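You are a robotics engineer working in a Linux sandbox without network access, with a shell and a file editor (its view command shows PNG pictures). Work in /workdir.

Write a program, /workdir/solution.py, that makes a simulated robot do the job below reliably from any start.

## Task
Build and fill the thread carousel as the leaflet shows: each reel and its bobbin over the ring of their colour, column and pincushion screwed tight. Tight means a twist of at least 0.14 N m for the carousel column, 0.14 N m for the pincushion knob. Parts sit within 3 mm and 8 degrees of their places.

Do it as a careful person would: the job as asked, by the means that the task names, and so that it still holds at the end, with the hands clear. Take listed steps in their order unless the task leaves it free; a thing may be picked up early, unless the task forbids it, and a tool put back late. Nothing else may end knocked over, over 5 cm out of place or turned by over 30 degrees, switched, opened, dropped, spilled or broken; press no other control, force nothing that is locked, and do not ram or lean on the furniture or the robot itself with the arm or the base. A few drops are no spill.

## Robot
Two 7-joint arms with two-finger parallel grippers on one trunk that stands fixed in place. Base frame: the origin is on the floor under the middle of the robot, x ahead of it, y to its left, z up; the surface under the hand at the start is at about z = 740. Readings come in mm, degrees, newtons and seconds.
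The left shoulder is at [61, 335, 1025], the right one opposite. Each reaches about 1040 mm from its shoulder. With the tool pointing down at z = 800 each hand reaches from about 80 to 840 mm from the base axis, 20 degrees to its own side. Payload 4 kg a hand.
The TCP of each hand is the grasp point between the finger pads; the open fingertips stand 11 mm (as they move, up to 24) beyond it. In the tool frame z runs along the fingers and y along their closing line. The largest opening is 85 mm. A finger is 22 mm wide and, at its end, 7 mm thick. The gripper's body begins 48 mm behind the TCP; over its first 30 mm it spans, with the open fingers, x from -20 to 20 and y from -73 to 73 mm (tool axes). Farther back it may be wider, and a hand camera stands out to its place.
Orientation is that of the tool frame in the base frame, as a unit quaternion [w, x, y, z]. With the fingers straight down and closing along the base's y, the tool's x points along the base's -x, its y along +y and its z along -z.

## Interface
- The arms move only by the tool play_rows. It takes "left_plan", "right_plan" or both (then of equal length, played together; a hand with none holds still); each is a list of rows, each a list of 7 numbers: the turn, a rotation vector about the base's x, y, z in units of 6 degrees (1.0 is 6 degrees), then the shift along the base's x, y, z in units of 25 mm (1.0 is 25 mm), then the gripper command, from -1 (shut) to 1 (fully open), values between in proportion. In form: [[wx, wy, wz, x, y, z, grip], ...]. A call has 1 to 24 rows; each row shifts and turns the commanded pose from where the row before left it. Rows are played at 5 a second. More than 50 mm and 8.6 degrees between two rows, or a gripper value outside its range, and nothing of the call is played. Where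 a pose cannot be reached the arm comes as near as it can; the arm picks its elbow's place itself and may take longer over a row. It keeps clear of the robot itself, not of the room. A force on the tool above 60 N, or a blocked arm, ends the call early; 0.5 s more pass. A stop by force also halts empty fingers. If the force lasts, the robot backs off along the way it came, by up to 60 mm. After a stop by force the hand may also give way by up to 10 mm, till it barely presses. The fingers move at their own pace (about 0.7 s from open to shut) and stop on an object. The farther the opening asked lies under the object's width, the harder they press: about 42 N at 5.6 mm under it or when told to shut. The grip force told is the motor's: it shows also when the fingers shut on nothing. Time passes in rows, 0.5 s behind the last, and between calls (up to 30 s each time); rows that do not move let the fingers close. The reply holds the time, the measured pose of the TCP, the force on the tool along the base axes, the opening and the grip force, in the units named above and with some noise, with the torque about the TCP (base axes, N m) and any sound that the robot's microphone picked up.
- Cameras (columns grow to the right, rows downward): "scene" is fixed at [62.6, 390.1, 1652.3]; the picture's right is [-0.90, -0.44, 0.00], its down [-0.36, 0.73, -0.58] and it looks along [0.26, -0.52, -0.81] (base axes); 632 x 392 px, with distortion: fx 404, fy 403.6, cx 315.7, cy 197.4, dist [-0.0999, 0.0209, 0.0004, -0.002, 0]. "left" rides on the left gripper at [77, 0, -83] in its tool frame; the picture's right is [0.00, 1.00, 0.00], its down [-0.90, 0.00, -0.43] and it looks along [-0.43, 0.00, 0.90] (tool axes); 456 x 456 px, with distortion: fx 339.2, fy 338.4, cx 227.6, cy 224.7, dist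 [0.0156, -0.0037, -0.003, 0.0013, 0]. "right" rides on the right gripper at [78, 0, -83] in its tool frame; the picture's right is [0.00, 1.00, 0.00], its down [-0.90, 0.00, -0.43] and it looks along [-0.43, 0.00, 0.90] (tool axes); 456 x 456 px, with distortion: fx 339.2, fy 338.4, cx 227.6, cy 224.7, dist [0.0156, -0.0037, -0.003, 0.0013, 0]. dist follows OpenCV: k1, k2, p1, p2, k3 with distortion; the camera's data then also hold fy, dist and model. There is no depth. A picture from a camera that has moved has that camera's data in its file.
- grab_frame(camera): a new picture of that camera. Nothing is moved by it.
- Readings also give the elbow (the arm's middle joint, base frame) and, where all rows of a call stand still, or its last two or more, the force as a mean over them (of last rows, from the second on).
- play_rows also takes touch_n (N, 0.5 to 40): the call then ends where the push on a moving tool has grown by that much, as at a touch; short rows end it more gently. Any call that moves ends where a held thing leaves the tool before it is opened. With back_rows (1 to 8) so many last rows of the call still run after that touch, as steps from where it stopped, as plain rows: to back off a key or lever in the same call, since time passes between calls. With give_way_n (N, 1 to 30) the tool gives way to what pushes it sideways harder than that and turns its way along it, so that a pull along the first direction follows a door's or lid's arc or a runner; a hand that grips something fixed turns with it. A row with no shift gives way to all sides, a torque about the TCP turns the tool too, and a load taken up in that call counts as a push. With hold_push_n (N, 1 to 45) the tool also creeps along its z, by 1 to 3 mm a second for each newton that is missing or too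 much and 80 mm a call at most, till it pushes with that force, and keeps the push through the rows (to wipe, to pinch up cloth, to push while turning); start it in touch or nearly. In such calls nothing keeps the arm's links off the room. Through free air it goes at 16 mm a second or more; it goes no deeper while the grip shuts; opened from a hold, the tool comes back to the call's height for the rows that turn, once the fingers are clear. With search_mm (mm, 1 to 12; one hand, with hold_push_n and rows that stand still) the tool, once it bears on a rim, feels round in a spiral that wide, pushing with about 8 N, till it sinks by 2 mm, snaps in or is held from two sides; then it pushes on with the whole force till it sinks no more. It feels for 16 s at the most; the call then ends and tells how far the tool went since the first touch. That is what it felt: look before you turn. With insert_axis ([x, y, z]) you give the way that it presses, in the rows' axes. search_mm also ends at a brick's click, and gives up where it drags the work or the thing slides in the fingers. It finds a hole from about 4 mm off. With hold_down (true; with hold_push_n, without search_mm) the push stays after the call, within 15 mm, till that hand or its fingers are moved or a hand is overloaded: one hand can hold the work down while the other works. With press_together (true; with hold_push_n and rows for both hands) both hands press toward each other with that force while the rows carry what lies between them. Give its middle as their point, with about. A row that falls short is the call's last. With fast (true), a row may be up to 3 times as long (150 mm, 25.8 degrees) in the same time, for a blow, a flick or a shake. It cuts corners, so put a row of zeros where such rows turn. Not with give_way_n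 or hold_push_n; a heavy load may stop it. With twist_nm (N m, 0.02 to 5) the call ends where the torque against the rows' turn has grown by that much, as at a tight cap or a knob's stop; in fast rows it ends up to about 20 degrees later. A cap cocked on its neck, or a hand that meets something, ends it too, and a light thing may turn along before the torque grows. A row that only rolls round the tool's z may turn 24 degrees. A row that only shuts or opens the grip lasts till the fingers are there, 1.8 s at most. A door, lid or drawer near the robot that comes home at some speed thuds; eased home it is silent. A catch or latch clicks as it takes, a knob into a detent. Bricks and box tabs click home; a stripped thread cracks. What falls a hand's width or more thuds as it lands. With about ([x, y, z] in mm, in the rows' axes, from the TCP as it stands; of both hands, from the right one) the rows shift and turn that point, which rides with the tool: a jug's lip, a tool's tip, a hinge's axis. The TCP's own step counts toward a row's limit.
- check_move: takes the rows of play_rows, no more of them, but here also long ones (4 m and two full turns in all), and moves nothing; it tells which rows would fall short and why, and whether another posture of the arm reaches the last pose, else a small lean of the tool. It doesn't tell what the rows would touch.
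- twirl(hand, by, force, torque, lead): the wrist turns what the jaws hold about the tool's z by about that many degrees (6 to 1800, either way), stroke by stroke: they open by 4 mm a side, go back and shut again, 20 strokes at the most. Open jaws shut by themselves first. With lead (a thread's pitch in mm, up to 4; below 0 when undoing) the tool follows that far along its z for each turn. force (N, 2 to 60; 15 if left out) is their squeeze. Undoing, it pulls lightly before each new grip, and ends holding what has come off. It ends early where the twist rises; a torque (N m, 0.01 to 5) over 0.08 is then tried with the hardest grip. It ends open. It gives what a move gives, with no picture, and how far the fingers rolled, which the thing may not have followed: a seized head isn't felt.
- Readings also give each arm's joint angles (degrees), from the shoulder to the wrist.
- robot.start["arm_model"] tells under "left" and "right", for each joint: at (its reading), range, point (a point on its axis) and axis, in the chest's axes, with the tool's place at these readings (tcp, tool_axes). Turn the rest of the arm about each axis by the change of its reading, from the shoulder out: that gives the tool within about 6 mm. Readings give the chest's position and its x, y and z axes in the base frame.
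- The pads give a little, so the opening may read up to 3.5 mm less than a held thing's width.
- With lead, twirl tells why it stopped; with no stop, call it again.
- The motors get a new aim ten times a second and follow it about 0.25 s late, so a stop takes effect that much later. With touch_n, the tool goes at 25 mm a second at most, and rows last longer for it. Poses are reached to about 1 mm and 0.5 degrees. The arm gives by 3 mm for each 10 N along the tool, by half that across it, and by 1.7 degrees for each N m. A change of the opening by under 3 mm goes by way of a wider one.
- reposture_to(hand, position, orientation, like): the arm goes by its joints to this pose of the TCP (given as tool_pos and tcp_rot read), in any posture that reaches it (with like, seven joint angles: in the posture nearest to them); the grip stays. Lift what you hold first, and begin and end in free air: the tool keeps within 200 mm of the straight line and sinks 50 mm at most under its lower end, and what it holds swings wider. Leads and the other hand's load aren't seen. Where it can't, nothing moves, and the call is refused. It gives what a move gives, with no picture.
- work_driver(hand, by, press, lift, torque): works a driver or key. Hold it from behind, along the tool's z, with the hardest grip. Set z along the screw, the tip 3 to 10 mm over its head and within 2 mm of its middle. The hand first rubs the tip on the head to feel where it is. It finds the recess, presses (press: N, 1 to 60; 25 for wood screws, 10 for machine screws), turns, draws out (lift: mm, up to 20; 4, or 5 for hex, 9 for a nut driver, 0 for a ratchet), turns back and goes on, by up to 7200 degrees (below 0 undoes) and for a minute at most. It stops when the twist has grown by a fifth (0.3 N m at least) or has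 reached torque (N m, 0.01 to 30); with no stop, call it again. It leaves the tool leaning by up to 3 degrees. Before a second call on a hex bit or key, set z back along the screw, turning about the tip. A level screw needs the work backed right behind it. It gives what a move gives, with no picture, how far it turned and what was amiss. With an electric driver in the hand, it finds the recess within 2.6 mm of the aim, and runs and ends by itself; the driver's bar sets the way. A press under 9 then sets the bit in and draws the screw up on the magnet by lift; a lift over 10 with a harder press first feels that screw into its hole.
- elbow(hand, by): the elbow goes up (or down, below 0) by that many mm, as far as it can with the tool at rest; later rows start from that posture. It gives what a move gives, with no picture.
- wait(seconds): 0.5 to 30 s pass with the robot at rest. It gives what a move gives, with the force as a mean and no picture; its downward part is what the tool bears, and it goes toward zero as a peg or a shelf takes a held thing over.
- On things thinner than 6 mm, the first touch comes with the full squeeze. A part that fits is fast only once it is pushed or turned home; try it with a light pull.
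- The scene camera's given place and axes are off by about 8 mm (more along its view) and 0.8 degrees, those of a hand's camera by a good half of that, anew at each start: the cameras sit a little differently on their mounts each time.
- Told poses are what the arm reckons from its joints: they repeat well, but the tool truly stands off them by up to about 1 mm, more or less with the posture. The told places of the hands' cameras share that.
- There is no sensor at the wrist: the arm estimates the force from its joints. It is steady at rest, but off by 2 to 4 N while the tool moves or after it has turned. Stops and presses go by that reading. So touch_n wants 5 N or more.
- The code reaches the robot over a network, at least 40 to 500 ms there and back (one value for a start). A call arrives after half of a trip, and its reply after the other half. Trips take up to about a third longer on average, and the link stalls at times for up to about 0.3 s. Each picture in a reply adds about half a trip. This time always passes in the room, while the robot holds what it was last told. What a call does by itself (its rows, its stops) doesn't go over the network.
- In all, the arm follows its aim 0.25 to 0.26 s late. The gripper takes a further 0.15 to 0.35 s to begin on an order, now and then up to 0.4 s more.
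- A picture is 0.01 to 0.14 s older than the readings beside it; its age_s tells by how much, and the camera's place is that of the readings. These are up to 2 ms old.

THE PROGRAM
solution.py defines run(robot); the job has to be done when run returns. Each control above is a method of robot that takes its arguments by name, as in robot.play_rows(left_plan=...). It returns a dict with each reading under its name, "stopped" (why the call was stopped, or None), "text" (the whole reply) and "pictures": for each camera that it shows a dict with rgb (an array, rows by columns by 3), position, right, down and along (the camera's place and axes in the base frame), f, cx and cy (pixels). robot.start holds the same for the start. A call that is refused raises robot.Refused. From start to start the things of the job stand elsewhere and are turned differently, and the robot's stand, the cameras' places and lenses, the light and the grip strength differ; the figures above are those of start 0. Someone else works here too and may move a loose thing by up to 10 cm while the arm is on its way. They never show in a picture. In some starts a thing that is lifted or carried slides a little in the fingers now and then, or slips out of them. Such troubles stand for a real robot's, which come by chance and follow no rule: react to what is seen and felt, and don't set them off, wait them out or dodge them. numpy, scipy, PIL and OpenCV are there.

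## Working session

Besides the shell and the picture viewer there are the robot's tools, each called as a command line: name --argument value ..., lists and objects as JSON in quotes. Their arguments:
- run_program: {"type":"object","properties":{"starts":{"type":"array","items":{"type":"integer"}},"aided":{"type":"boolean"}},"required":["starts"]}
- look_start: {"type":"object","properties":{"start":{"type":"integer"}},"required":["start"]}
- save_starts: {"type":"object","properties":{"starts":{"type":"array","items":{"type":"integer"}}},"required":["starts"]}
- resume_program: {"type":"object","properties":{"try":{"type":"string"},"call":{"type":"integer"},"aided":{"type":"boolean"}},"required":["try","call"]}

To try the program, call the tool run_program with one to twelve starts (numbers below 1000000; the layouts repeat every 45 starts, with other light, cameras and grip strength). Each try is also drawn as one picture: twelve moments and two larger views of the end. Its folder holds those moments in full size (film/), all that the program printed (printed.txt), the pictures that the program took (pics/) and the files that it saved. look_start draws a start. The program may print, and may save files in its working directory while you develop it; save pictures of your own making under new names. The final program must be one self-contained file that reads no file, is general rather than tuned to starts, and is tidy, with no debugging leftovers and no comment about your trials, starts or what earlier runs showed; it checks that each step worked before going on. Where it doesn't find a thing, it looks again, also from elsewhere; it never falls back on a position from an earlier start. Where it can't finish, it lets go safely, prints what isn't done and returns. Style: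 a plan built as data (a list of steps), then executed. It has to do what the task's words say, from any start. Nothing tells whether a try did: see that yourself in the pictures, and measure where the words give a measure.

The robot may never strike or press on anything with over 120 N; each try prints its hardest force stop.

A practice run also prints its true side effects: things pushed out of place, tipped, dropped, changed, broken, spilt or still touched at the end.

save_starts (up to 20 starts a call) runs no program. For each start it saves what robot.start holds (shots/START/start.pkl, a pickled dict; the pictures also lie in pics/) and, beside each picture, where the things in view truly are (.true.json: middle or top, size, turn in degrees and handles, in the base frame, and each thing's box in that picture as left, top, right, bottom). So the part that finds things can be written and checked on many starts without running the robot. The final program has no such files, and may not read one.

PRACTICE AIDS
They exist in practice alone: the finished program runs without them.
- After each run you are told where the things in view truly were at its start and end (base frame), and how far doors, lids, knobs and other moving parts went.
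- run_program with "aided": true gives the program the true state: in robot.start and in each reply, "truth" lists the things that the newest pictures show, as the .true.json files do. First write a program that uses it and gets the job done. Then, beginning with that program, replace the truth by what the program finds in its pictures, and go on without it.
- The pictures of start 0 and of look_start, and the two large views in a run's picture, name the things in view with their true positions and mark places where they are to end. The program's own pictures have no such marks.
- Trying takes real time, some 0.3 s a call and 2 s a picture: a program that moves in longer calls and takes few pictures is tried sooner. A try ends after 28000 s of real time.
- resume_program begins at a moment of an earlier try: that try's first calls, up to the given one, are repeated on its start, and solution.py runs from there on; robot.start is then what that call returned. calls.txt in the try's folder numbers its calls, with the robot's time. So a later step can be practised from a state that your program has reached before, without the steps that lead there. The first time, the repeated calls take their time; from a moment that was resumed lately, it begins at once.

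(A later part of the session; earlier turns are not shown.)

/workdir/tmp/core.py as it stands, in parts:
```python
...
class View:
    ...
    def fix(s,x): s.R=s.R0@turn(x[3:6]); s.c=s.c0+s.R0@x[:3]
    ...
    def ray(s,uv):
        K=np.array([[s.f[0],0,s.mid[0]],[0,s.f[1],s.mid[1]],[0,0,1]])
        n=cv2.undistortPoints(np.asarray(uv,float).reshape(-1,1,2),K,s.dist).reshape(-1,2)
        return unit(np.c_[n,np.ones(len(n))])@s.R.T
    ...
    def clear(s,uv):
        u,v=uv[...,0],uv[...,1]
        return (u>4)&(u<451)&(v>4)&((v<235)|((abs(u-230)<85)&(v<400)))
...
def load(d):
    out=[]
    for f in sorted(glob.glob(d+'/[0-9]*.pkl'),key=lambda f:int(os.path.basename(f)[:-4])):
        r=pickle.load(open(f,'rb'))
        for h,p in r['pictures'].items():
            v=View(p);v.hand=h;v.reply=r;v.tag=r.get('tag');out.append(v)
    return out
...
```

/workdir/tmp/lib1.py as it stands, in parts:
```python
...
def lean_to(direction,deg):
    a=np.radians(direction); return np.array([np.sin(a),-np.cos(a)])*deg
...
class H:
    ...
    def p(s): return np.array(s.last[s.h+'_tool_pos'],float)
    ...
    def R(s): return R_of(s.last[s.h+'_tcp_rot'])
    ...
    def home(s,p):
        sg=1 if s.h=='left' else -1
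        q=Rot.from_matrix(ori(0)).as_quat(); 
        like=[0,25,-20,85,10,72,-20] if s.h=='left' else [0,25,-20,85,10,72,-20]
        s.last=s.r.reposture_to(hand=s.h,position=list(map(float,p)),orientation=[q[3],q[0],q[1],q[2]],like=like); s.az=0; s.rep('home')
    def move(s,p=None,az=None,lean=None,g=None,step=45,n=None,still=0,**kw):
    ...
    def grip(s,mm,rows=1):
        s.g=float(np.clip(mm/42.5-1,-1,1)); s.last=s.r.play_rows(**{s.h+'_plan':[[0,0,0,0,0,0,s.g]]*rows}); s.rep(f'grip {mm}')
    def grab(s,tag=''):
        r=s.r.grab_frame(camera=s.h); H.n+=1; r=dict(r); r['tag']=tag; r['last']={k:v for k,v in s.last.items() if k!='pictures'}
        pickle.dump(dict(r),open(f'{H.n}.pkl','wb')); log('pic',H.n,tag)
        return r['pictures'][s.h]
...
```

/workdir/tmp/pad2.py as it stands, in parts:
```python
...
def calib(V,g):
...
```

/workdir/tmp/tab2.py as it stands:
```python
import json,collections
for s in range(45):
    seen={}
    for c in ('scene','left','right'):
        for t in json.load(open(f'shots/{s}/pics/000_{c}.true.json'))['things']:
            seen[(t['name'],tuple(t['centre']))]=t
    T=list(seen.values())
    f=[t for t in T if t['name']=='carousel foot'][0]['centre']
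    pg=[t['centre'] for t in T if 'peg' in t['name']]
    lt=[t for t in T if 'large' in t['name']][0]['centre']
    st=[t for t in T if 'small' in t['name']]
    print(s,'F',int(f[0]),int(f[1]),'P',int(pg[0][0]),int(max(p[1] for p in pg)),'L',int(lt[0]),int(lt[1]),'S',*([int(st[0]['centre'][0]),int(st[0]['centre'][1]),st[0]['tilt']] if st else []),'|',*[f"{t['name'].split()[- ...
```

View /workdir/tmp/a.png

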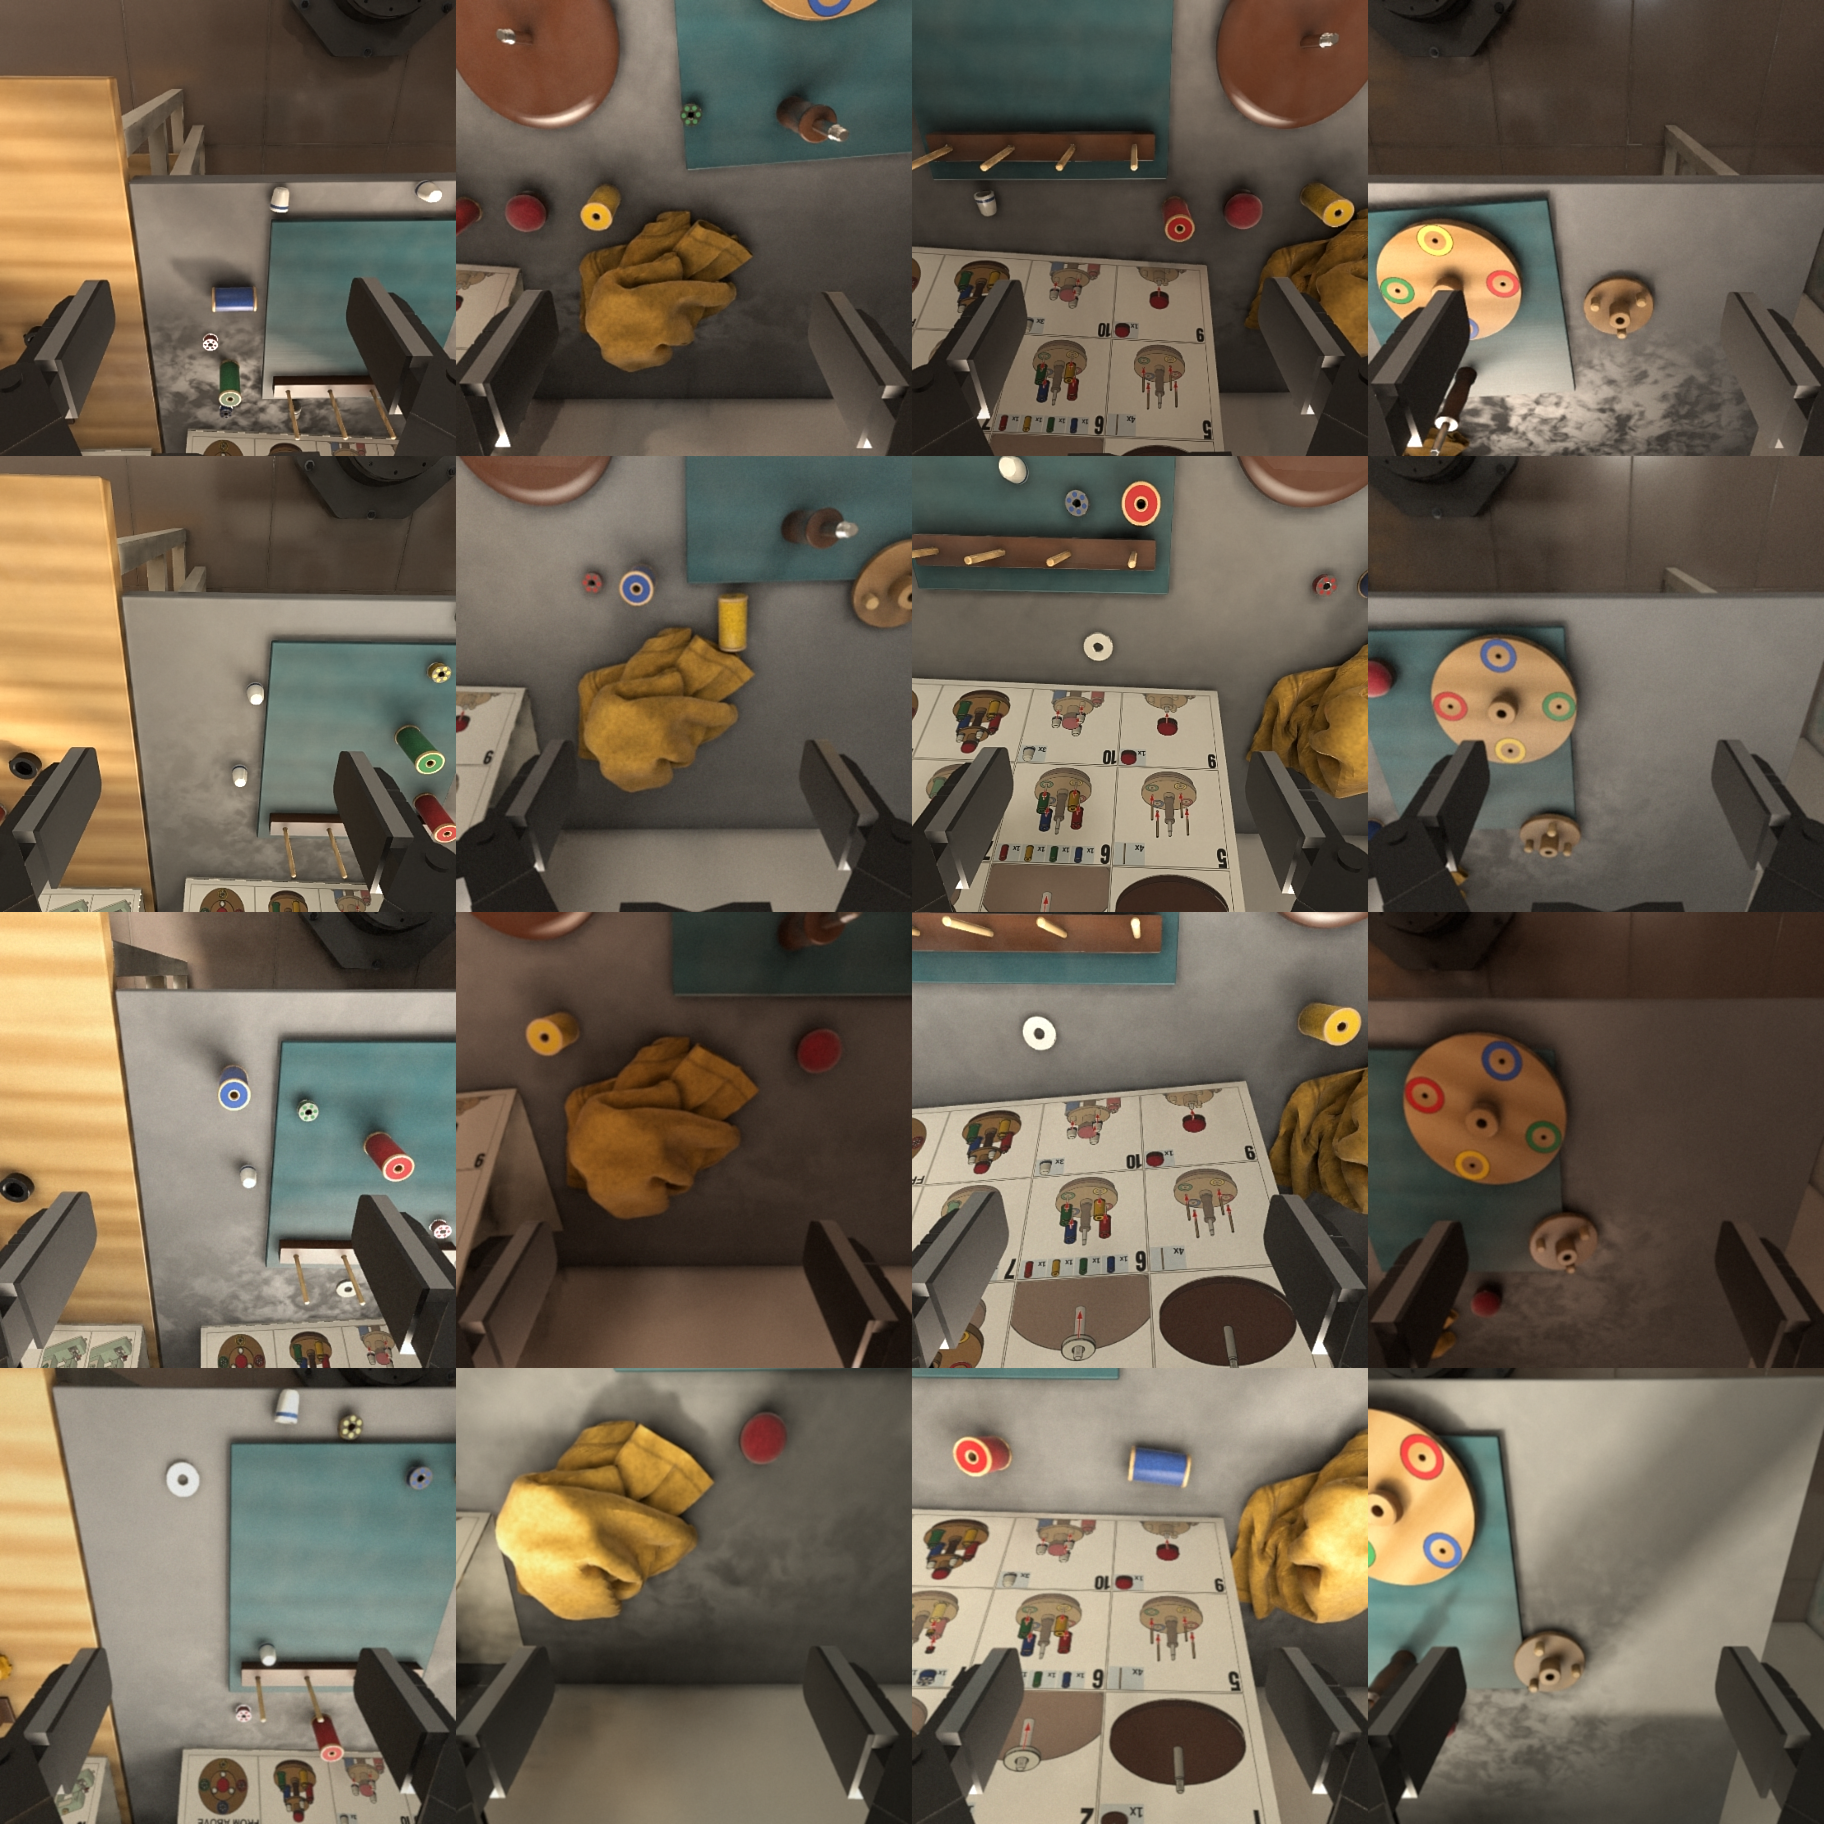

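```bash
cd /workdir; cat > tmp/v3.py <<'E'
from core import *
import pad2
for s in (52,47,55):
    V=load(f'runs/006_start{s}'); 
    for h in ('right','left'):
        W=[v for v in V if v.hand==h]; x=pad2.calib(W,pad2.G)[0]
        for v in W: v.fix(x)
    sift=cv2.SIFT_create(); F=[sift.detectAndCompute(cv2.cvtColor(v.p['rgb'],7),v.clear(np.stack(np.meshgrid(np.arange(456),np.arange(456)),-1)).astype(np.uint8)) for v in V]
    P=[]
    for i in range(12):
      for j in range(i):
        if V[i].hand!=V[j].hand or len(F[i][0])<3 or len(F[j][0])<3: continue
        m=[a for a,b in cv2.BFMatcher().knnMatch(F[i][1],F[j][1],k=2) if a.distance<.75*b.distance]
        if not m: continue
        a=V[i].ray([F[i][0][k.queryIdx].pt for k in m]); b=V[j].ray([F[j][0][k.trainIdx].pt for k in m])
        for d,e in zip(a,b):
            t=np.linalg.lstsq(np.c_[d,-e],V[j].c-V[i].c,rcond=None)[0]; p,q=V[i].c+t[0]*d,V[j].c+t[1]*e
            if np.linalg.norm(p-q)<1.5 and t.min()>50: P.append((p+q)/2)
    P=np.array(P); P=P[(P[:,2]>750)&(P[:,0]>580)]; print(s,len(P)); print(P[np.argsort(P[:,2])][::max(1,len(P)//8)].round())
E
python3 tmp/v3.py
cat > tmp/e5.py <<'E'
def run(robot):
    L=H(robot,'left');R=H(robot,'right')
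    R.home([400,-390,1000]);L.home([400,390,1000])
    R.move([400,-130,990],0,lean_to(0,8),still=1); T=robot.grab_frame(camera='scene')['truth']
    P=[t['centre'][0] for t in (T['things'] if isinstance(T,dict) else T) if 'peg' in t['name']]; P=np.median(P) if P else 509
    xs=[450]
    while xs[-1]<P+69: xs.append(min(xs[-1]+150,P+70))
    if P<660: xs=[300]+xs
    for hand,ys in ((R,(-130,-390)),(L,(130,390))):
        for y,xx in zip(ys,(xs,xs[::-1])):
            for x in xx:
                hand.move([x-65,y,977],0,lean_to(0,8),still=1);hand.grab('survey')
E
cat tmp/lib1.py tmp/e5.py > solution.py
```

```text
52 81
[[ 707. -169.  753.]
 [ 715. -217.  755.]
 [ 711. -190.  757.]
 [ 718. -203.  768.]
 [ 721. -168.  779.]
 [ 728. -169.  792.]
 [ 764. -393.  817.]
 [ 768. -388.  824.]
 [ 746. -122.  831.]]
47 41
[[ 739. -303.  750.]
 [ 720. -293.  754.]
 [ 683. -211.  756.]
 [ 787. -449.  762.]
 [ 821. -113.  774.]
 [ 805. -317.  783.]
 [ 808. -406.  787.]
 [ 814. -328.  793.]
 [ 637. -397.  794.]]
55 150
[[ 662.  -23.  750.]
 [ 668. -219.  754.]
 [ 674. -181.  760.]
 [ 677. -325.  774.]
 [ 689.  -91.  788.]
 [ 694. -315.  803.]
 [ 702. -363.  820.]
 [ 718.  -59.  827.]
 [ 725. -187.  852.]]
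```

```bash
cd /workdir; python3 - <<'E'
s=open('tmp/e5.py').read()
s=s.replace("P=[t['centre'][0] for t in (T['things'] if isinstance(T,dict) else T) if 'peg' in t['name']]","P=[t['centre'][0] for U in (T,robot.start['truth']) for t in (U['things'] if isinstance(U,dict) else U) if 'peg' in t['name']]")
open('tmp/e5.py','w').write(s)
E
cat tmp/lib1.py tmp/e5.py > solution.py; python3 tmp/tab2.py 2>/dev/null | head -50
```

```text
0 F 404 -57 P 509 -233 L 291 152 S 523 255 12 |
1 F 633 108 P 659 -33 L 447 422 S 681 492 0 | bobbin(391,-154,751)t42
2 F 570 18 P 659 -133 L 473 262 S 515 461 0 | reel(502,-391,755)t90
3 F 463 20 P 559 -133 L 345 356 S 549 413 8 | washer(606,-260,748)t22
4 F 493 21 P 609 -133 L 421 326 S 642 365 10 | reel(675,201,755)t90
5 F 465 21 P 509 -133 L 317 302 S 523 401 10 |
6 F 535 -16 P 609 -183 L 400 314 S 625 319 0 | reel(647,-101,755)t90 bobbin(542,-142,751)t42
7 F 478 25 P 559 -133 L 362 320 S 539 395 12 | bobbin(363,-82,750)t90
8 F 587 73 P 659 -83 L 469 379 S 661 449 11 | reel(746,-171,755)t90
9 F 631 93 P 709 -83 L 513 345 S 709 427 0 | reel(696,-12,755)t90 bobbin(511,-32,750)t90 bobbin(501,-305,751)t38
10 F 381 -23 P 509 -183 L 308 232 S 503 375 7 | reel(617,-112,755)t90
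11 F 413 29 P 509 -133 L 296 337 S 478 420 8 | bobbin(366,-355,751)t38 reel(468,-61,755)t90
12 F 581 -64 P 609 -233 L 455 289 S 629 289 0 | reel(696,-316,755)t90 bobbin(659,-389,750)t90
13 F 421 162 P 609 17 L 383 459 S 661 527 8 |
14 F 499 35 P 559 -133 L 372 304 S 588 358 0 | bobbin(295,-83,750)t90 reel(398,-48,755)t90
15 F 532 122 P 609 -33 L 412 334 S 620 435 0 | reel(637,39,755)t90
16 F 438 41 P 509 -133 L 316 355 S 256 146 0 | washer(240,-345,749)t24 bobbin(395,-355,751)t39
17 F 560 -101 P 559 -233 L 385 184 S 598 291 11 | bobbin(331,-191,751)t40 reel(632,-227,755)t90 bobbin(406,-189,750)t32
18 F 548 162 P 609 17 L 425 397 S 672 524 8 | bobbin(338,-26,750)t33
19 F 371 -31 P 509 -183 L 270 290 S 480 337 0 |
20 F 606 125 P 659 -33 L 444 415 S 704 484 11 |
21 F 517 -33 P 559 -183 L 340 217 S 547 420 0 |
22 F 449 127 P 659 -33 L 448 398 S 657 499 11 | reel(634,47,755)t90
23 F 368 30 P 509 -133 L 290 267 S 532 381 10 | reel(481,-395,755)t90
24 F 563 -38 P 659 -183 L 480 253 S 646 360 9 | washer(411,-411,747)t18
25 F 455 62 P 609 -83 L 425 367 S 611 472 7 | washer(344,-275,750)t31
26 F 551 169 P 609 17 L 413 427 S 604 523 0 | bobbin(469,59,751)t40
27 F 520 179 P 609 17 L 388 404 S 687 481 0 | reel(689,-81,755)t90
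28 F 375 -26 P 559 -183 L 411 296 S 619 322 9 | bobbin(605,-166,750)t35 bobbin(565,-405,751)t37
29 F 598 106 P 659 -33 L 464 392 S 686 470 11 | bobbin(440,9,751)t38
30 F 391 91 P 609 -83 L 420 383 S 703 495 0 | reel(365,-21,755)t90
31 F 595 214 P 659 67 L 480 480 S 685 506 0 | bobbin(399,-155,751)t36
32 F 532 72 P 609 -83 L 456 327 S 697 350 7 | bobbin(548,193,751)t38
33 F 499 14 P 559 -133 L 381 304 S 598 413 8 | reel(629,-134,755)t90
34 F 510 -11 P 559 -183 L 338 256 S | bobbin(506,-141,751)t37
35 F 466 -33 P 559 -183 L 357 263 S 596 320 0 | reel(554,-432,755)t90 bobbin(622,-190,746)t180
36 F 432 22 P 509 -133 L 290 225 S 531 369 0 | reel(293,-59,755)t90
37 F 470 -30 P 609 -183 L 436 308 S 626 326 0 | bobbin(616,-130,750)t90 bobbin(526,-404,751)t42 reel(611,-443,755)t90
38 F 482 -78 P 559 -233 L 344 166 S 632 351 0 |
39 F 491 -70 P 559 -233 L 351 225 S 622 288 7 | reel(312,-155,755)t90
40 F 476 -13 P 559 -183 L 347 289 S 320 67 6 | washer(600,-329,750)t30
41 F 591 42 P 659 -133 L 460 261 S 689 422 7 | reel(623,-69,755)t90
42 F 448 -96 P 559 -233 L 356 129 S 583 225 0 | bobbin(288,-367,750)t32
43 F 526 82 P 608 -88 L 412 310 S 673 426 8 | reel(639,-9,755)t90
44 F 533 73 P 659 -83 L 457 370 S 646 426 0 | washer(705,-188,749)t23
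```

run_program --starts '[141,142,144,147,149,152,163,166,169,170,172,175]' --aided true

```text
start 141: the program ran to its end; ended at 54 s after 36 calls; force stops 0; side effects: none; picture: runs/010_start141/film.png
truly, at the start (base frame, mm): carousel foot middle [535.0, -16.0, 774.0], turned -95.0 degrees; nylon bearing washer middle [348.0, -474.0, 742.0], turned -16.0 degrees; large carousel tier middle [400.0, 314.0, 764.0], turned 37.0 degrees; small carousel tier middle [624.0, 319.0, 765.0], turned 91.0 degrees; wooden reel peg middle [609.0, -183.0, 791.0], turned -90.0 degrees; cotton reel middle [647.0, -101.0, 755.0], turned -179.0 degrees; steel bobbin middle [542.0, -141.0, 751.0], turned 6.0 degrees; wooden reel peg middle [609.0, -243.0, 791.0], turned -90.0 degrees; cotton reel middle [355.0, -350.0, 776.0], turned -141.0 degrees; steel bobbin middle [484.0, -438.0, 746.0], turned 161.0 degrees; wooden reel peg middle [609.0, -303.0, 791.0], turned -90.0 degrees; cotton reel middle [569.0, -392.0, 776.0], turned 149.0 degrees; steel bobbin middle [414.0, -347.0, 755.0], turned 130.0 degrees; wooden reel peg middle [609.0, -363.0, 791.0], turned -90.0 degrees; cotton reel middle [382.0, -60.0, 767.0], turned 179.0 degrees; steel bobbin middle [496.0, -261.0, 755.0], turned -169.0 degrees
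truly, at the end (base frame, mm): carousel foot middle [535.0, -16.0, 774.0], turned -95.0 degrees; nylon bearing washer middle [348.0, -474.0, 742.0], turned -16.0 degrees; large carousel tier middle [400.0, 314.0, 764.0], turned 37.0 degrees; small carousel tier middle [624.0, 319.0, 765.0], turned 91.0 degrees; wooden reel peg middle [609.0, -183.0, 791.0], turned -90.0 degrees; cotton reel middle [647.0, -101.0, 755.0], turned -179.0 degrees; steel bobbin middle [542.0, -141.0, 751.0], turned 6.0 degrees; wooden reel peg middle [609.0, -243.0, 791.0], turned -90.0 degrees; cotton reel middle [355.0, -350.0, 776.0], turned -141.0 degrees; steel bobbin middle [484.0, -438.0, 746.0], turned 161.0 degrees; wooden reel peg middle [609.0, -303.0, 791.0], turned -90.0 degrees; cotton reel middle [569.0, -392.0, 776.0], turned 149.0 degrees; steel bobbin middle [414.0, -347.0, 755.0], turned 130.0 degrees; wooden reel peg middle [609.0, -363.0, 791.0], turned -90.0 degrees; cotton reel middle [382.0, -60.0, 767.0], turned 179.0 degrees; steel bobbin middle [496.0, -261.0, 755.0], turned -169.0 degrees

start 142: the program ran to its end; ended at 48 s after 36 calls; force stops 0; side effects: none; picture: runs/010_start142/film.png
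truly, at the start (base frame, mm): carousel foot middle [478.0, 25.0, 774.0], turned -88.0 degrees; nylon bearing washer middle [641.0, -228.0, 742.0], turned -21.0 degrees; large carousel tier middle [362.0, 320.0, 764.0], turned 68.0 degrees; small carousel tier middle [539.0, 395.0, 765.0], turned -20.0 degrees; wooden reel peg middle [559.0, -133.0, 791.0], turned -90.0 degrees; cotton reel middle [407.0, -235.0, 776.0], turned -177.0 degrees; steel bobbin middle [521.0, -138.0, 755.0], turned -24.0 degrees; wooden reel peg middle [559.0, -193.0, 791.0], turned -90.0 degrees; cotton reel middle [627.0, 36.0, 767.0], turned -121.0 degrees; steel bobbin middle [363.0, -82.0, 750.0], turned 177.0 degrees; wooden reel peg middle [559.0, -253.0, 791.0], turned -90.0 degrees; cotton reel middle [355.0, -40.0, 767.0], turned 50.0 degrees; steel bobbin middle [366.0, -317.0, 755.0], turned -138.0 degrees; wooden reel peg middle [559.0, -313.0, 791.0], turned -90.0 degrees; cotton reel middle [337.0, -394.0, 767.0], turned -6.0 degrees; steel bobbin middle [275.0, -158.0, 746.0], turned -68.0 degrees
truly, at the end (base frame, mm): carousel foot middle [478.0, 25.0, 774.0], turned -88.0 degrees; nylon bearing washer middle [641.0, -228.0, 742.0], turned -21.0 degrees; large carousel tier middle [362.0, 320.0, 764.0], turned 68.0 degrees; small carousel tier middle [539.0, 395.0, 765.0], turned -20.0 degrees; cotton reel middle [407.0, -235.0, 776.0], turned -177.0 degrees; steel bobbin middle [521.0, -138.0, 755.0], turned -24.0 degrees; wooden reel peg middle [559.0, -193.0, 791.0], turned -90.0 degrees; cotton reel middle [627.0, 36.0, 767.0], turned -121.0 degrees; steel bobbin middle [363.0, -82.0, 750.0], turned 177.0 degrees; wooden reel peg middle [559.0, -253.0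, 791.0], turned -90.0 degrees; cotton reel middle [355.0, -40.0, 767.0], turned 50.0 degrees; steel bobbin middle [366.0, -317.0, 755.0], turned -138.0 degrees; cotton reel middle [337.0, -394.0, 767.0], turned -6.0 degrees; steel bobbin middle [275.0, -158.0, 746.0], turned -68.0 degrees; china thimble middle [451.0, -376.0, 752.0], turned -21.0 degrees; china thimble middle [300.0, 18.0, 752.0], turned -45.0 degrees

start 144: the program ran to its end; ended at 46 s after 36 calls; force stops 0; side effects: none; picture: runs/010_start144/film.png
truly, at the start (base frame, mm): carousel foot middle [631.0, 93.0, 774.0], turned -93.0 degrees; nylon bearing washer middle [482.0, 96.0, 742.0], turned 131.0 degrees; large carousel tier middle [513.0, 345.0, 764.0], turned 63.0 degrees; small carousel tier middle [709.0, 427.0, 765.0], turned 91.0 degrees; wooden reel peg middle [709.0, -83.0, 791.0], turned -90.0 degrees; cotton reel middle [775.0, -156.0, 767.0], turned 127.0 degrees; steel bobbin middle [518.0, -241.0, 755.0], turned -133.0 degrees; wooden reel peg middle [709.0, -143.0, 791.0], turned -90.0 degrees; cotton reel middle [696.0, -12.0, 755.0], turned 174.0 degrees; steel bobbin middle [602.0, -210.0, 755.0], turned 40.0 degrees; wooden reel peg middle [709.0, -203.0, 791.0], turned -90.0 degrees; cotton reel middle [438.0, -17.0, 767.0], turned 12.0 degrees; steel bobbin middle [511.0, -32.0, 750.0], turned -1.0 degrees; wooden reel peg middle [709.0, -263.0, 791.0], turned -90.0 degrees; cotton reel middle [618.0, -261.0, 776.0], turned 105.0 degrees; steel bobbin middle [501.0, -305.0, 751.0], turned 121.0 degrees
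truly, at the end (base frame, mm): carousel foot middle [631.0, 93.0, 774.0], turned -93.0 degrees; large carousel tier middle [513.0, 345.0, 764.0], turned 63.0 degrees; small carousel tier middle [709.0, 427.0, 765.0], turned 91.0 degrees; wooden reel peg middle [709.0, -83.0, 791.0], turned -90.0 degrees; cotton reel middle [775.0, -156.0, 767.0], turned 127.0 degrees; steel bobbin middle [518.0, -241.0, 755.0], turned -133.0 degrees; wooden reel peg middle [709.0, -143.0, 791.0], turned -90.0 degrees; cotton reel middle [696.0, -12.0, 755.0], turned 174.0 degrees; steel bobbin middle [602.0, -210.0, 755.0], turned 40.0 degrees; wooden reel peg middle [709.0, -203.0, 791.0], turned -90.0 degrees; wooden reel peg middle [709.0, -263.0, 791.0], turned -90.0 degrees; cotton reel middle [618.0, -261.0, 776.0], turned 105.0 degrees; steel bobbin middle [501.0, -305.0, 751.0], turned 121.0 degrees; china thimble middle [480.0, -136.0, 761.0], turned -107.0 degrees; china thimble middle [614.0, -372.0, 752.0], turned 44.0 degrees; china thimble middle [582.0, -146.0, 761.0], turned 176.0 degrees

start 147: the program ran to its end; ended at 49 s after 36 calls; force stops 0; side effects: none; picture: runs/010_start147/film.png
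truly, at the start (base frame, mm): carousel foot middle [581.0, -64.0, 774.0], turned -78.0 degrees; nylon bearing washer middle [597.0, -530.0, 742.0], turned -64.0 degrees; large carousel tier middle [455.0, 289.0, 764.0], turned 25.0 degrees; small carousel tier middle [629.0, 288.0, 765.0], turned -103.0 degrees; wooden reel peg middle [609.0, -233.0, 791.0], turned -90.0 degrees; cotton reel middle [696.0, -316.0, 755.0], turned 89.0 degrees; steel bobbin middle [324.0, -87.0, 746.0], turned 135.0 degrees; wooden reel peg middle [609.0, -293.0, 791.0], turned -90.0 degrees; cotton reel middle [434.0, -401.0, 776.0], turned 56.0 degrees; steel bobbin middle [385.0, -182.0, 746.0], turned 3.0 degrees; wooden reel peg middle [609.0, -353.0, 791.0], turned -90.0 degrees; cotton reel middle [422.0, -225.0, 776.0], turned 179.0 degrees; steel bobbin middle [659.0, -389.0, 750.0], turned -87.0 degrees; wooden reel peg middle [609.0, -413.0, 791.0], turned -90.0 degrees; cotton reel middle [356.0, -494.0, 767.0], turned -123.0 degrees; steel bobbin middle [451.0, -98.0, 746.0], turned 59.0 degrees
truly, at the end (base frame, mm): carousel foot middle [581.0, -64.0, 774.0], turned -78.0 degrees; nylon bearing washer middle [597.0, -530.0, 742.0], turned -64.0 degrees; large carousel tier middle [455.0, 289.0, 764.0], turned 25.0 degrees; small carousel tier middle [629.0, 288.0, 765.0], turned -103.0 degrees; wooden reel peg middle [609.0, -233.0, 791.0], turned -90.0 degrees; cotton reel middle [696.0, -316.0, 755.0], turned 89.0 degrees; steel bobbin middle [324.0, -87.0, 746.0], turned 135.0 degrees; wooden reel peg middle [609.0, -293.0, 791.0], turned -90.0 degrees; cotton reel middle [434.0, -401.0, 776.0], turned 56.0 degrees; steel bobbin middle [385.0, -182.0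, 746.0], turned 3.0 degrees; wooden reel peg middle [609.0, -353.0, 791.0], turned -90.0 degrees; cotton reel middle [422.0, -225.0, 776.0], turned 179.0 degrees; steel bobbin middle [659.0, -389.0, 750.0], turned -87.0 degrees; wooden reel peg middle [609.0, -413.0, 791.0], turned -90.0 degrees; cotton reel middle [356.0, -494.0, 767.0], turned -123.0 degrees; steel bobbin middle [451.0, -98.0, 746.0], turned 59.0 degrees

start 149: the program ran to its end; ended at 49 s after 36 calls; force stops 0; side effects: none; picture: runs/010_start149/film.png
truly, at the start (base frame, mm): carousel foot middle [499.0, 35.0, 774.0], turned -90.0 degrees; nylon bearing washer middle [487.0, -385.0, 742.0], turned 175.0 degrees; large carousel tier middle [372.0, 304.0, 764.0], turned 159.0 degrees; small carousel tier middle [588.0, 358.0, 765.0], turned 142.0 degrees; wooden reel peg middle [559.0, -133.0, 791.0], turned -90.0 degrees; cotton reel middle [313.0, -308.0, 776.0], turned -12.0 degrees; steel bobbin middle [295.0, -83.0, 750.0], turned -165.0 degrees; wooden reel peg middle [559.0, -193.0, 791.0], turned -90.0 degrees; cotton reel middle [292.0, 25.0, 767.0], turned -177.0 degrees; steel bobbin middle [578.0, -400.0, 746.0], turned -74.0 degrees; wooden reel peg middle [559.0, -253.0, 791.0], turned -90.0 degrees; cotton reel middle [398.0, -48.0, 755.0], turned -1.0 degrees; steel bobbin middle [299.0, 152.0, 755.0], turned -54.0 degrees; wooden reel peg middle [559.0, -313.0, 791.0], turned -90.0 degrees; cotton reel middle [273.0, -221.0, 767.0], turned 103.0 degrees; steel bobbin middle [366.0, 103.0, 746.0], turned 131.0 degrees
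truly, at the end (base frame, mm): carousel foot middle [499.0, 35.0, 774.0], turned -90.0 degrees; nylon bearing washer middle [487.0, -385.0, 742.0], turned 175.0 degrees; large carousel tier middle [372.0, 304.0, 764.0], turned 159.0 degrees; small carousel tier middle [588.0, 358.0, 765.0], turned 142.0 degrees; wooden reel peg middle [559.0, -133.0, 791.0], turned -90.0 degrees; cotton reel middle [313.0, -308.0, 776.0], turned -12.0 degrees; steel bobbin middle [295.0, -83.0, 750.0], turned -165.0 degrees; wooden reel peg middle [559.0, -193.0, 791.0], turned -90.0 degrees; cotton reel middle [292.0, 25.0, 767.0], turned -177.0 degrees; steel bobbin middle [578.0, -400.0, 746.0], turned -74.0 degrees; wooden reel peg middle [559.0, -253.0, 791.0], turned -90.0 degrees; cotton reel middle [398.0, -48.0, 755.0], turned -1.0 degrees; steel bobbin middle [299.0, 152.0, 755.0], turned -54.0 degrees; wooden reel peg middle [559.0, -313.0, 791.0], turned -90.0 degrees; cotton reel middle [273.0, -221.0, 767.0], turned 103.0 degrees; steel bobbin middle [366.0, 103.0, 746.0], turned 131.0 degrees

start 152: the program ran to its end; ended at 43 s after 36 calls; force stops 0; side effects: none; picture: runs/010_start152/film.png
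truly, at the start (base frame, mm): carousel foot middle [560.0, -101.0, 774.0], turned -174.0 degrees; nylon bearing washer middle [264.0, -269.0, 742.0], turned -130.0 degrees; large carousel tier middle [385.0, 184.0, 764.0], turned -100.0 degrees; small carousel tier middle [598.0, 291.0, 764.0], turned 171.0 degrees; wooden reel peg middle [559.0, -233.0, 791.0], turned -90.0 degrees; cotton reel middle [344.0, -48.0, 767.0], turned -131.0 degrees; steel bobbin middle [331.0, -191.0, 751.0], turned -172.0 degrees; wooden reel peg middle [559.0, -293.0, 791.0], turned -90.0 degrees; cotton reel middle [632.0, -227.0, 755.0], turned 93.0 degrees; steel bobbin middle [615.0, -356.0, 746.0], turned -85.0 degrees; wooden reel peg middle [559.0, -353.0, 791.0], turned -90.0 degrees; cotton reel middle [300.0, -414.0, 776.0], turned -46.0 degrees; steel bobbin middle [379.0, -358.0, 755.0], turned -120.0 degrees; wooden reel peg middle [559.0, -413.0, 791.0], turned -90.0 degrees; cotton reel middle [488.0, -365.0, 776.0], turned -149.0 degrees; steel bobbin middle [406.0, -189.0, 750.0], turned -180.0 degrees
truly, at the end (base frame, mm): carousel foot middle [560.0, -101.0, 774.0], turned -174.0 degrees; nylon bearing washer middle [264.0, -269.0, 742.0], turned -130.0 degrees; large carousel tier middle [385.0, 184.0, 764.0], turned -100.0 degrees; small carousel tier middle [598.0, 291.0, 764.0], turned 171.0 degrees; wooden reel peg middle [559.0, -233.0, 791.0], turned -90.0 degrees; cotton reel middle [344.0, -48.0, 767.0], turned -131.0 degrees; steel bobbin middle [331.0, -191.0, 751.0], turned -172.0 degrees; wooden reel peg middle [559.0, -293.0, 791.0], turned -90.0 degrees; cotton reel middle [632.0, -227.0, 755.0], turned 93.0 degrees; steel bobbin middle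 [615.0, -356.0, 746.0], turned -85.0 degrees; wooden reel peg middle [559.0, -353.0, 791.0], turned -90.0 degrees; cotton reel middle [300.0, -414.0, 776.0], turned -46.0 degrees; steel bobbin middle [379.0, -358.0, 755.0], turned -120.0 degrees; wooden reel peg middle [559.0, -413.0, 791.0], turned -90.0 degrees; cotton reel middle [488.0, -365.0, 776.0], turned -149.0 degrees; steel bobbin middle [406.0, -189.0, 750.0], turned -180.0 degrees

start 163: the program ran to its end; ended at 54 s after 36 calls; force stops 0; side effects: none; picture: runs/010_start163/film.png
truly, at the start (base frame, mm): carousel foot middle [375.0, -26.0, 774.0], turned 108.0 degrees; nylon bearing washer middle [452.0, -253.0, 751.0], turned -116.0 degrees; large carousel tier middle [411.0, 296.0, 764.0], turned 93.0 degrees; small carousel tier middle [619.0, 322.0, 763.0], turned -40.0 degrees; wooden reel peg middle [559.0, -183.0, 791.0], turned -90.0 degrees; cotton reel middle [425.0, -348.0, 776.0], turned -46.0 degrees; steel bobbin middle [403.0, 114.0, 755.0], turned -140.0 degrees; wooden reel peg middle [559.0, -243.0, 791.0], turned -90.0 degrees; cotton reel middle [591.0, 32.0, 767.0], turned -1.0 degrees; steel bobbin middle [605.0, -166.0, 750.0], turned 39.0 degrees; wooden reel peg middle [559.0, -303.0, 791.0], turned -90.0 degrees; cotton reel middle [277.0, -237.0, 767.0], turned 124.0 degrees; steel bobbin middle [565.0, -405.0, 751.0], turned -153.0 degrees; wooden reel peg middle [559.0, -363.0, 791.0], turned -90.0 degrees; cotton reel middle [496.0, -352.0, 776.0], turned 72.0 degrees; steel bobbin middle [514.0, -52.0, 746.0], turned 163.0 degrees
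truly, at the end (base frame, mm): carousel foot middle [375.0, -26.0, 774.0], turned 108.0 degrees; nylon bearing washer middle [452.0, -253.0, 751.0], turned -116.0 degrees; large carousel tier middle [411.0, 296.0, 764.0], turned 93.0 degrees; small carousel tier middle [619.0, 322.0, 763.0], turned -40.0 degrees; wooden reel peg middle [559.0, -183.0, 791.0], turned -90.0 degrees; cotton reel middle [425.0, -348.0, 776.0], turned -46.0 degrees; steel bobbin middle [403.0, 114.0, 755.0], turned -140.0 degrees; wooden reel peg middle [559.0, -243.0, 791.0], turned -90.0 degrees; cotton reel middle [591.0, 32.0, 767.0], turned -1.0 degrees; steel bobbin middle [605.0, -166.0, 750.0], turned 39.0 degrees; wooden reel peg middle [559.0, -303.0, 791.0], turned -90.0 degrees; cotton reel middle [277.0, -237.0, 767.0], turned 124.0 degrees; steel bobbin middle [565.0, -405.0, 751.0], turned -153.0 degrees; wooden reel peg middle [559.0, -363.0, 791.0], turned -90.0 degrees; cotton reel middle [496.0, -352.0, 776.0], turned 72.0 degrees; steel bobbin middle [514.0, -52.0, 746.0], turned 163.0 degrees

start 166: the program ran to its end; ended at 49 s after 36 calls; force stops 0; side effects: none; picture: runs/010_start166/film.png
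truly, at the start (base frame, mm): carousel foot middle [595.0, 214.0, 774.0], turned 17.0 degrees; nylon bearing washer middle [399.0, 96.0, 751.0], turned 83.0 degrees; large carousel tier middle [480.0, 480.0, 764.0], turned 33.0 degrees; small carousel tier middle [685.0, 506.0, 765.0], turned -176.0 degrees; wooden reel peg middle [659.0, 67.0, 791.0], turned -90.0 degrees; cotton reel middle [563.0, -77.0, 776.0], turned -163.0 degrees; steel bobbin middle [742.0, 120.0, 746.0], turned 151.0 degrees; wooden reel peg middle [659.0, 7.0, 791.0], turned -90.0 degrees; cotton reel middle [650.0, -196.0, 767.0], turned -23.0 degrees; steel bobbin middle [399.0, -155.0, 751.0], turned -24.0 degrees; wooden reel peg middle [659.0, -53.0, 791.0], turned -90.0 degrees; cotton reel middle [744.0, -77.0, 767.0], turned -8.0 degrees; steel bobbin middle [557.0, -202.0, 746.0], turned -166.0 degrees; wooden reel peg middle [659.0, -113.0, 791.0], turned -90.0 degrees; cotton reel middle [454.0, 157.0, 767.0], turned 143.0 degrees; steel bobbin middle [484.0, -253.0, 746.0], turned -156.0 degrees
truly, at the end (base frame, mm): carousel foot middle [595.0, 214.0, 774.0], turned 17.0 degrees; nylon bearing washer middle [399.0, 96.0, 751.0], turned 83.0 degrees; large carousel tier middle [480.0, 480.0, 764.0], turned 33.0 degrees; small carousel tier middle [685.0, 506.0, 765.0], turned -176.0 degrees; wooden reel peg middle [659.0, 67.0, 791.0], turned -90.0 degrees; cotton reel middle [563.0, -77.0, 776.0], turned -163.0 degrees; steel bobbin middle [742.0, 120.0, 746.0], turned 151.0 degrees; wooden reel peg middle [659.0, 7.0, 791.0], turned -90.0 degrees; cotton reel middle [650.0, -196.0, 767.0], turned -23.0 degrees; steel bobbin middle [399.0, -155.0, 751.0], turned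 -24.0 degrees; wooden reel peg middle [659.0, -53.0, 791.0], turned -90.0 degrees; cotton reel middle [744.0, -77.0, 767.0], turned -8.0 degrees; steel bobbin middle [557.0, -202.0, 746.0], turned -166.0 degrees; wooden reel peg middle [659.0, -113.0, 791.0], turned -90.0 degrees; cotton reel middle [454.0, 157.0, 767.0], turned 143.0 degrees; steel bobbin middle [484.0, -253.0, 746.0], turned -156.0 degrees

start 169: the program ran to its end; ended at 45 s after 36 calls; force stops 0; side effects: none; picture: runs/010_start169/film.png
truly, at the start (base frame, mm): carousel foot middle [510.0, -11.0, 774.0], turned 5.0 degrees; nylon bearing washer middle [652.0, -302.0, 742.0], turned 48.0 degrees; large carousel tier middle [338.0, 256.0, 764.0], turned -45.0 degrees; small carousel tier middle [544.0, 360.0, 763.0], turned -160.0 degrees; wooden reel peg middle [559.0, -183.0, 791.0], turned -90.0 degrees; cotton reel middle [274.0, -324.0, 767.0], turned -85.0 degrees; steel bobbin middle [668.0, -167.0, 746.0], turned 96.0 degrees; wooden reel peg middle [559.0, -243.0, 791.0], turned -90.0 degrees; cotton reel middle [523.0, -261.0, 776.0], turned -25.0 degrees; steel bobbin middle [381.0, -436.0, 746.0], turned -176.0 degrees; wooden reel peg middle [559.0, -303.0, 791.0], turned -90.0 degrees; cotton reel middle [613.0, -416.0, 767.0], turned -130.0 degrees; steel bobbin middle [518.0, -351.0, 755.0], turned -166.0 degrees; wooden reel peg middle [559.0, -363.0, 791.0], turned -90.0 degrees; cotton reel middle [453.0, -123.0, 767.0], turned 16.0 degrees; steel bobbin middle [506.0, -141.0, 751.0], turned -162.0 degrees
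truly, at the end (base frame, mm): carousel foot middle [510.0, -11.0, 774.0], turned 5.0 degrees; nylon bearing washer middle [652.0, -302.0, 742.0], turned 48.0 degrees; large carousel tier middle [338.0, 256.0, 764.0], turned -45.0 degrees; small carousel tier middle [544.0, 360.0, 763.0], turned -160.0 degrees; wooden reel peg middle [559.0, -183.0, 791.0], turned -90.0 degrees; cotton reel middle [274.0, -324.0, 767.0], turned -85.0 degrees; steel bobbin middle [668.0, -167.0, 746.0], turned 96.0 degrees; wooden reel peg middle [559.0, -243.0, 791.0], turned -90.0 degrees; cotton reel middle [523.0, -261.0, 776.0], turned -25.0 degrees; steel bobbin middle [381.0, -436.0, 746.0], turned -176.0 degrees; wooden reel peg middle [559.0, -303.0, 791.0], turned -90.0 degrees; cotton reel middle [613.0, -416.0, 767.0], turned -130.0 degrees; steel bobbin middle [518.0, -351.0, 755.0], turned -166.0 degrees; wooden reel peg middle [559.0, -363.0, 791.0], turned -90.0 degrees; china thimble middle [295.0, -439.0, 752.0], turned -113.0 degrees; china thimble middle [354.0, -354.0, 761.0], turned -75.0 degrees

start 170: the program ran to its end; ended at 52 s after 36 calls; force stops 0; side effects: none; picture: runs/010_start170/film.png
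truly, at the start (base frame, mm): carousel foot middle [466.0, -33.0, 774.0], turned 81.0 degrees; nylon bearing washer middle [279.0, -369.0, 742.0], turned -56.0 degrees; large carousel tier middle [357.0, 263.0, 764.0], turned 79.0 degrees; small carousel tier middle [596.0, 320.0, 765.0], turned -101.0 degrees; wooden reel peg middle [559.0, -183.0, 791.0], turned -90.0 degrees; cotton reel middle [259.0, -256.0, 767.0], turned 57.0 degrees; steel bobbin middle [582.0, 20.0, 746.0], turned -5.0 degrees; wooden reel peg middle [559.0, -243.0, 791.0], turned -90.0 degrees; cotton reel middle [554.0, -432.0, 755.0], turned -1.0 degrees; steel bobbin middle [326.0, 37.0, 746.0], turned -20.0 degrees; wooden reel peg middle [559.0, -303.0, 791.0], turned -90.0 degrees; cotton reel middle [393.0, -173.0, 776.0], turned 36.0 degrees; steel bobbin middle [622.0, -190.0, 746.0], turned 14.0 degrees; wooden reel peg middle [559.0, -363.0, 791.0], turned -90.0 degrees; cotton reel middle [654.0, -222.0, 767.0], turned -90.0 degrees; steel bobbin middle [317.0, -252.0, 755.0], turned 14.0 degrees
truly, at the end (base frame, mm): carousel foot middle [466.0, -33.0, 774.0], turned 81.0 degrees; nylon bearing washer middle [279.0, -369.0, 742.0], turned -56.0 degrees; large carousel tier middle [357.0, 263.0, 764.0], turned 79.0 degrees; small carousel tier middle [596.0, 320.0, 765.0], turned -101.0 degrees; wooden reel peg middle [559.0, -183.0, 791.0], turned -90.0 degrees; cotton reel middle [259.0, -256.0, 767.0], turned 57.0 degrees; steel bobbin middle [582.0, 20.0, 746.0], turned -5.0 degrees; wooden reel peg middle [559.0, -243.0, 791.0], turned -90.0 degrees; cotton reel middle [554.0, -432.0, 755.0], turned -1.0 degrees; wooden reel peg middle [559.0, -303.0, 791.0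], turned -90.0 degrees; cotton reel middle [393.0, -173.0, 776.0], turned 36.0 degrees; steel bobbin middle [622.0, -190.0, 746.0], turned 14.0 degrees; wooden reel peg middle [559.0, -363.0, 791.0], turned -90.0 degrees; cotton reel middle [654.0, -222.0, 767.0], turned -90.0 degrees; steel bobbin middle [317.0, -252.0, 755.0], turned 14.0 degrees; china thimble middle [379.0, -449.0, 752.0], turned -122.0 degrees

start 172: the program ran to its end; ended at 47 s after 36 calls; force stops 0; side effects: none; picture: runs/010_start172/film.png
truly, at the start (base frame, mm): carousel foot middle [470.0, -30.0, 774.0], turned -89.0 degrees; nylon bearing washer middle [440.0, -443.0, 742.0], turned 2.0 degrees; large carousel tier middle [436.0, 308.0, 764.0], turned 92.0 degrees; small carousel tier middle [626.0, 326.0, 765.0], turned 28.0 degrees; wooden reel peg middle [609.0, -183.0, 791.0], turned -90.0 degrees; cotton reel middle [477.0, -384.0, 776.0], turned -104.0 degrees; steel bobbin middle [616.0, -130.0, 750.0], turned -177.0 degrees; wooden reel peg middle [609.0, -243.0, 791.0], turned -90.0 degrees; cotton reel middle [346.0, 42.0, 767.0], turned 170.0 degrees; steel bobbin middle [526.0, -404.0, 751.0], turned -30.0 degrees; wooden reel peg middle [609.0, -303.0, 791.0], turned -90.0 degrees; cotton reel middle [611.0, -443.0, 755.0], turned -177.0 degrees; steel bobbin middle [323.0, 103.0, 746.0], turned -77.0 degrees; wooden reel peg middle [609.0, -363.0, 791.0], turned -90.0 degrees; cotton reel middle [472.0, -153.0, 776.0], turned 145.0 degrees; steel bobbin middle [488.0, -256.0, 755.0], turned 100.0 degrees
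truly, at the end (base frame, mm): carousel foot middle [470.0, -30.0, 774.0], turned -89.0 degrees; nylon bearing washer middle [440.0, -443.0, 742.0], turned 2.0 degrees; large carousel tier middle [436.0, 308.0, 764.0], turned 92.0 degrees; small carousel tier middle [626.0, 326.0, 765.0], turned 28.0 degrees; wooden reel peg middle [609.0, -183.0, 791.0], turned -90.0 degrees; cotton reel middle [477.0, -384.0, 776.0], turned -104.0 degrees; steel bobbin middle [616.0, -130.0, 750.0], turned -177.0 degrees; wooden reel peg middle [609.0, -243.0, 791.0], turned -90.0 degrees; cotton reel middle [346.0, 42.0, 767.0], turned 170.0 degrees; steel bobbin middle [526.0, -404.0, 751.0], turned -30.0 degrees; wooden reel peg middle [609.0, -303.0, 791.0], turned -90.0 degrees; cotton reel middle [611.0, -443.0, 755.0], turned -177.0 degrees; steel bobbin middle [323.0, 103.0, 746.0], turned -77.0 degrees; wooden reel peg middle [609.0, -363.0, 791.0], turned -90.0 degrees; cotton reel middle [472.0, -153.0, 776.0], turned 145.0 degrees; steel bobbin middle [488.0, -256.0, 755.0], turned 100.0 degrees

start 175: the program ran to its end; ended at 52 s after 36 calls; force stops 0; side effects: none; picture: runs/010_start175/film.png
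truly, at the start (base frame, mm): carousel foot middle [476.0, -13.0, 774.0], turned -96.0 degrees; nylon bearing washer middle [600.0, -329.0, 750.0], turned 79.0 degrees; large carousel tier middle [347.0, 289.0, 764.0], turned -155.0 degrees; small carousel tier middle [320.0, 67.0, 761.0], turned 71.0 degrees; wooden reel peg middle [559.0, -183.0, 791.0], turned -90.0 degrees; cotton reel middle [326.0, -208.0, 776.0], turned 50.0 degrees; steel bobbin middle [476.0, -473.0, 746.0], turned 48.0 degrees; wooden reel peg middle [559.0, -243.0, 791.0], turned -90.0 degrees; cotton reel middle [634.0, -157.0, 767.0], turned 168.0 degrees; steel bobbin middle [278.0, -206.0, 746.0], turned -14.0 degrees; wooden reel peg middle [559.0, -303.0, 791.0], turned -90.0 degrees; cotton reel middle [267.0, -347.0, 767.0], turned -67.0 degrees; steel bobbin middle [304.0, -112.0, 746.0], turned 86.0 degrees; wooden reel peg middle [559.0, -363.0, 791.0], turned -90.0 degrees; cotton reel middle [421.0, -448.0, 767.0], turned -51.0 degrees; steel bobbin middle [604.0, -89.0, 746.0], turned -101.0 degrees
truly, at the end (base frame, mm): carousel foot middle [476.0, -13.0, 774.0], turned -96.0 degrees; nylon bearing washer middle [600.0, -329.0, 750.0], turned 79.0 degrees; large carousel tier middle [347.0, 289.0, 764.0], turned -155.0 degrees; small carousel tier middle [320.0, 67.0, 761.0], turned 71.0 degrees; wooden reel peg middle [559.0, -183.0, 791.0], turned -90.0 degrees; cotton reel middle [326.0, -208.0, 776.0], turned 50.0 degrees; steel bobbin middle [476.0, -473.0, 746.0], turned 48.0 degrees; wooden reel peg middle [559.0, -243.0, 791.0], turned -90.0 degrees; cotton reel middle [634.0, -157.0, 767.0], turned 168.0 degrees; steel bobbin middle [278.0, -206.0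, 746.0], turned -14.0 degrees; wooden reel peg middle [559.0, -303.0, 791.0], turned -90.0 degrees; cotton reel middle [267.0, -347.0, 767.0], turned -67.0 degrees; steel bobbin middle [304.0, -112.0, 746.0], turned 86.0 degrees; wooden reel peg middle [559.0, -363.0, 791.0], turned -90.0 degrees; cotton reel middle [421.0, -448.0, 767.0], turned -51.0 degrees; steel bobbin middle [604.0, -89.0, 746.0], turned -101.0 degrees
```

```bash
cd /workdir; cat > tmp/e6.py <<'E'
def run(robot):
    L=H(robot,'left');R=H(robot,'right')
    R.home([520,-200,1000]);L.home([450,300,1050])
    L.move([520,200,1080],-90,(0,0)); L.move([520,60,1080],-90,lean_to(-90,90),still=1)
    def pic(t):
        L.last=robot.wait(seconds=.5); L.grab(t)
    R.move([520,-200,1050],0,(0,0),still=1)
    for g,az in ((85,0),(20,0),(20,90),(6,90),(40,90),(85,90)):
        R.move(None,az); R.grip(g); pic(f'{g} {az}')
    R.move([520,-200,930],90,(0,0),still=1); pic('low')
    R.move([520,-200,930],0,(0,0),still=1); pic('low')
E
cat tmp/lib1.py tmp/e6.py > solution.py
```

```text
(no output)
```

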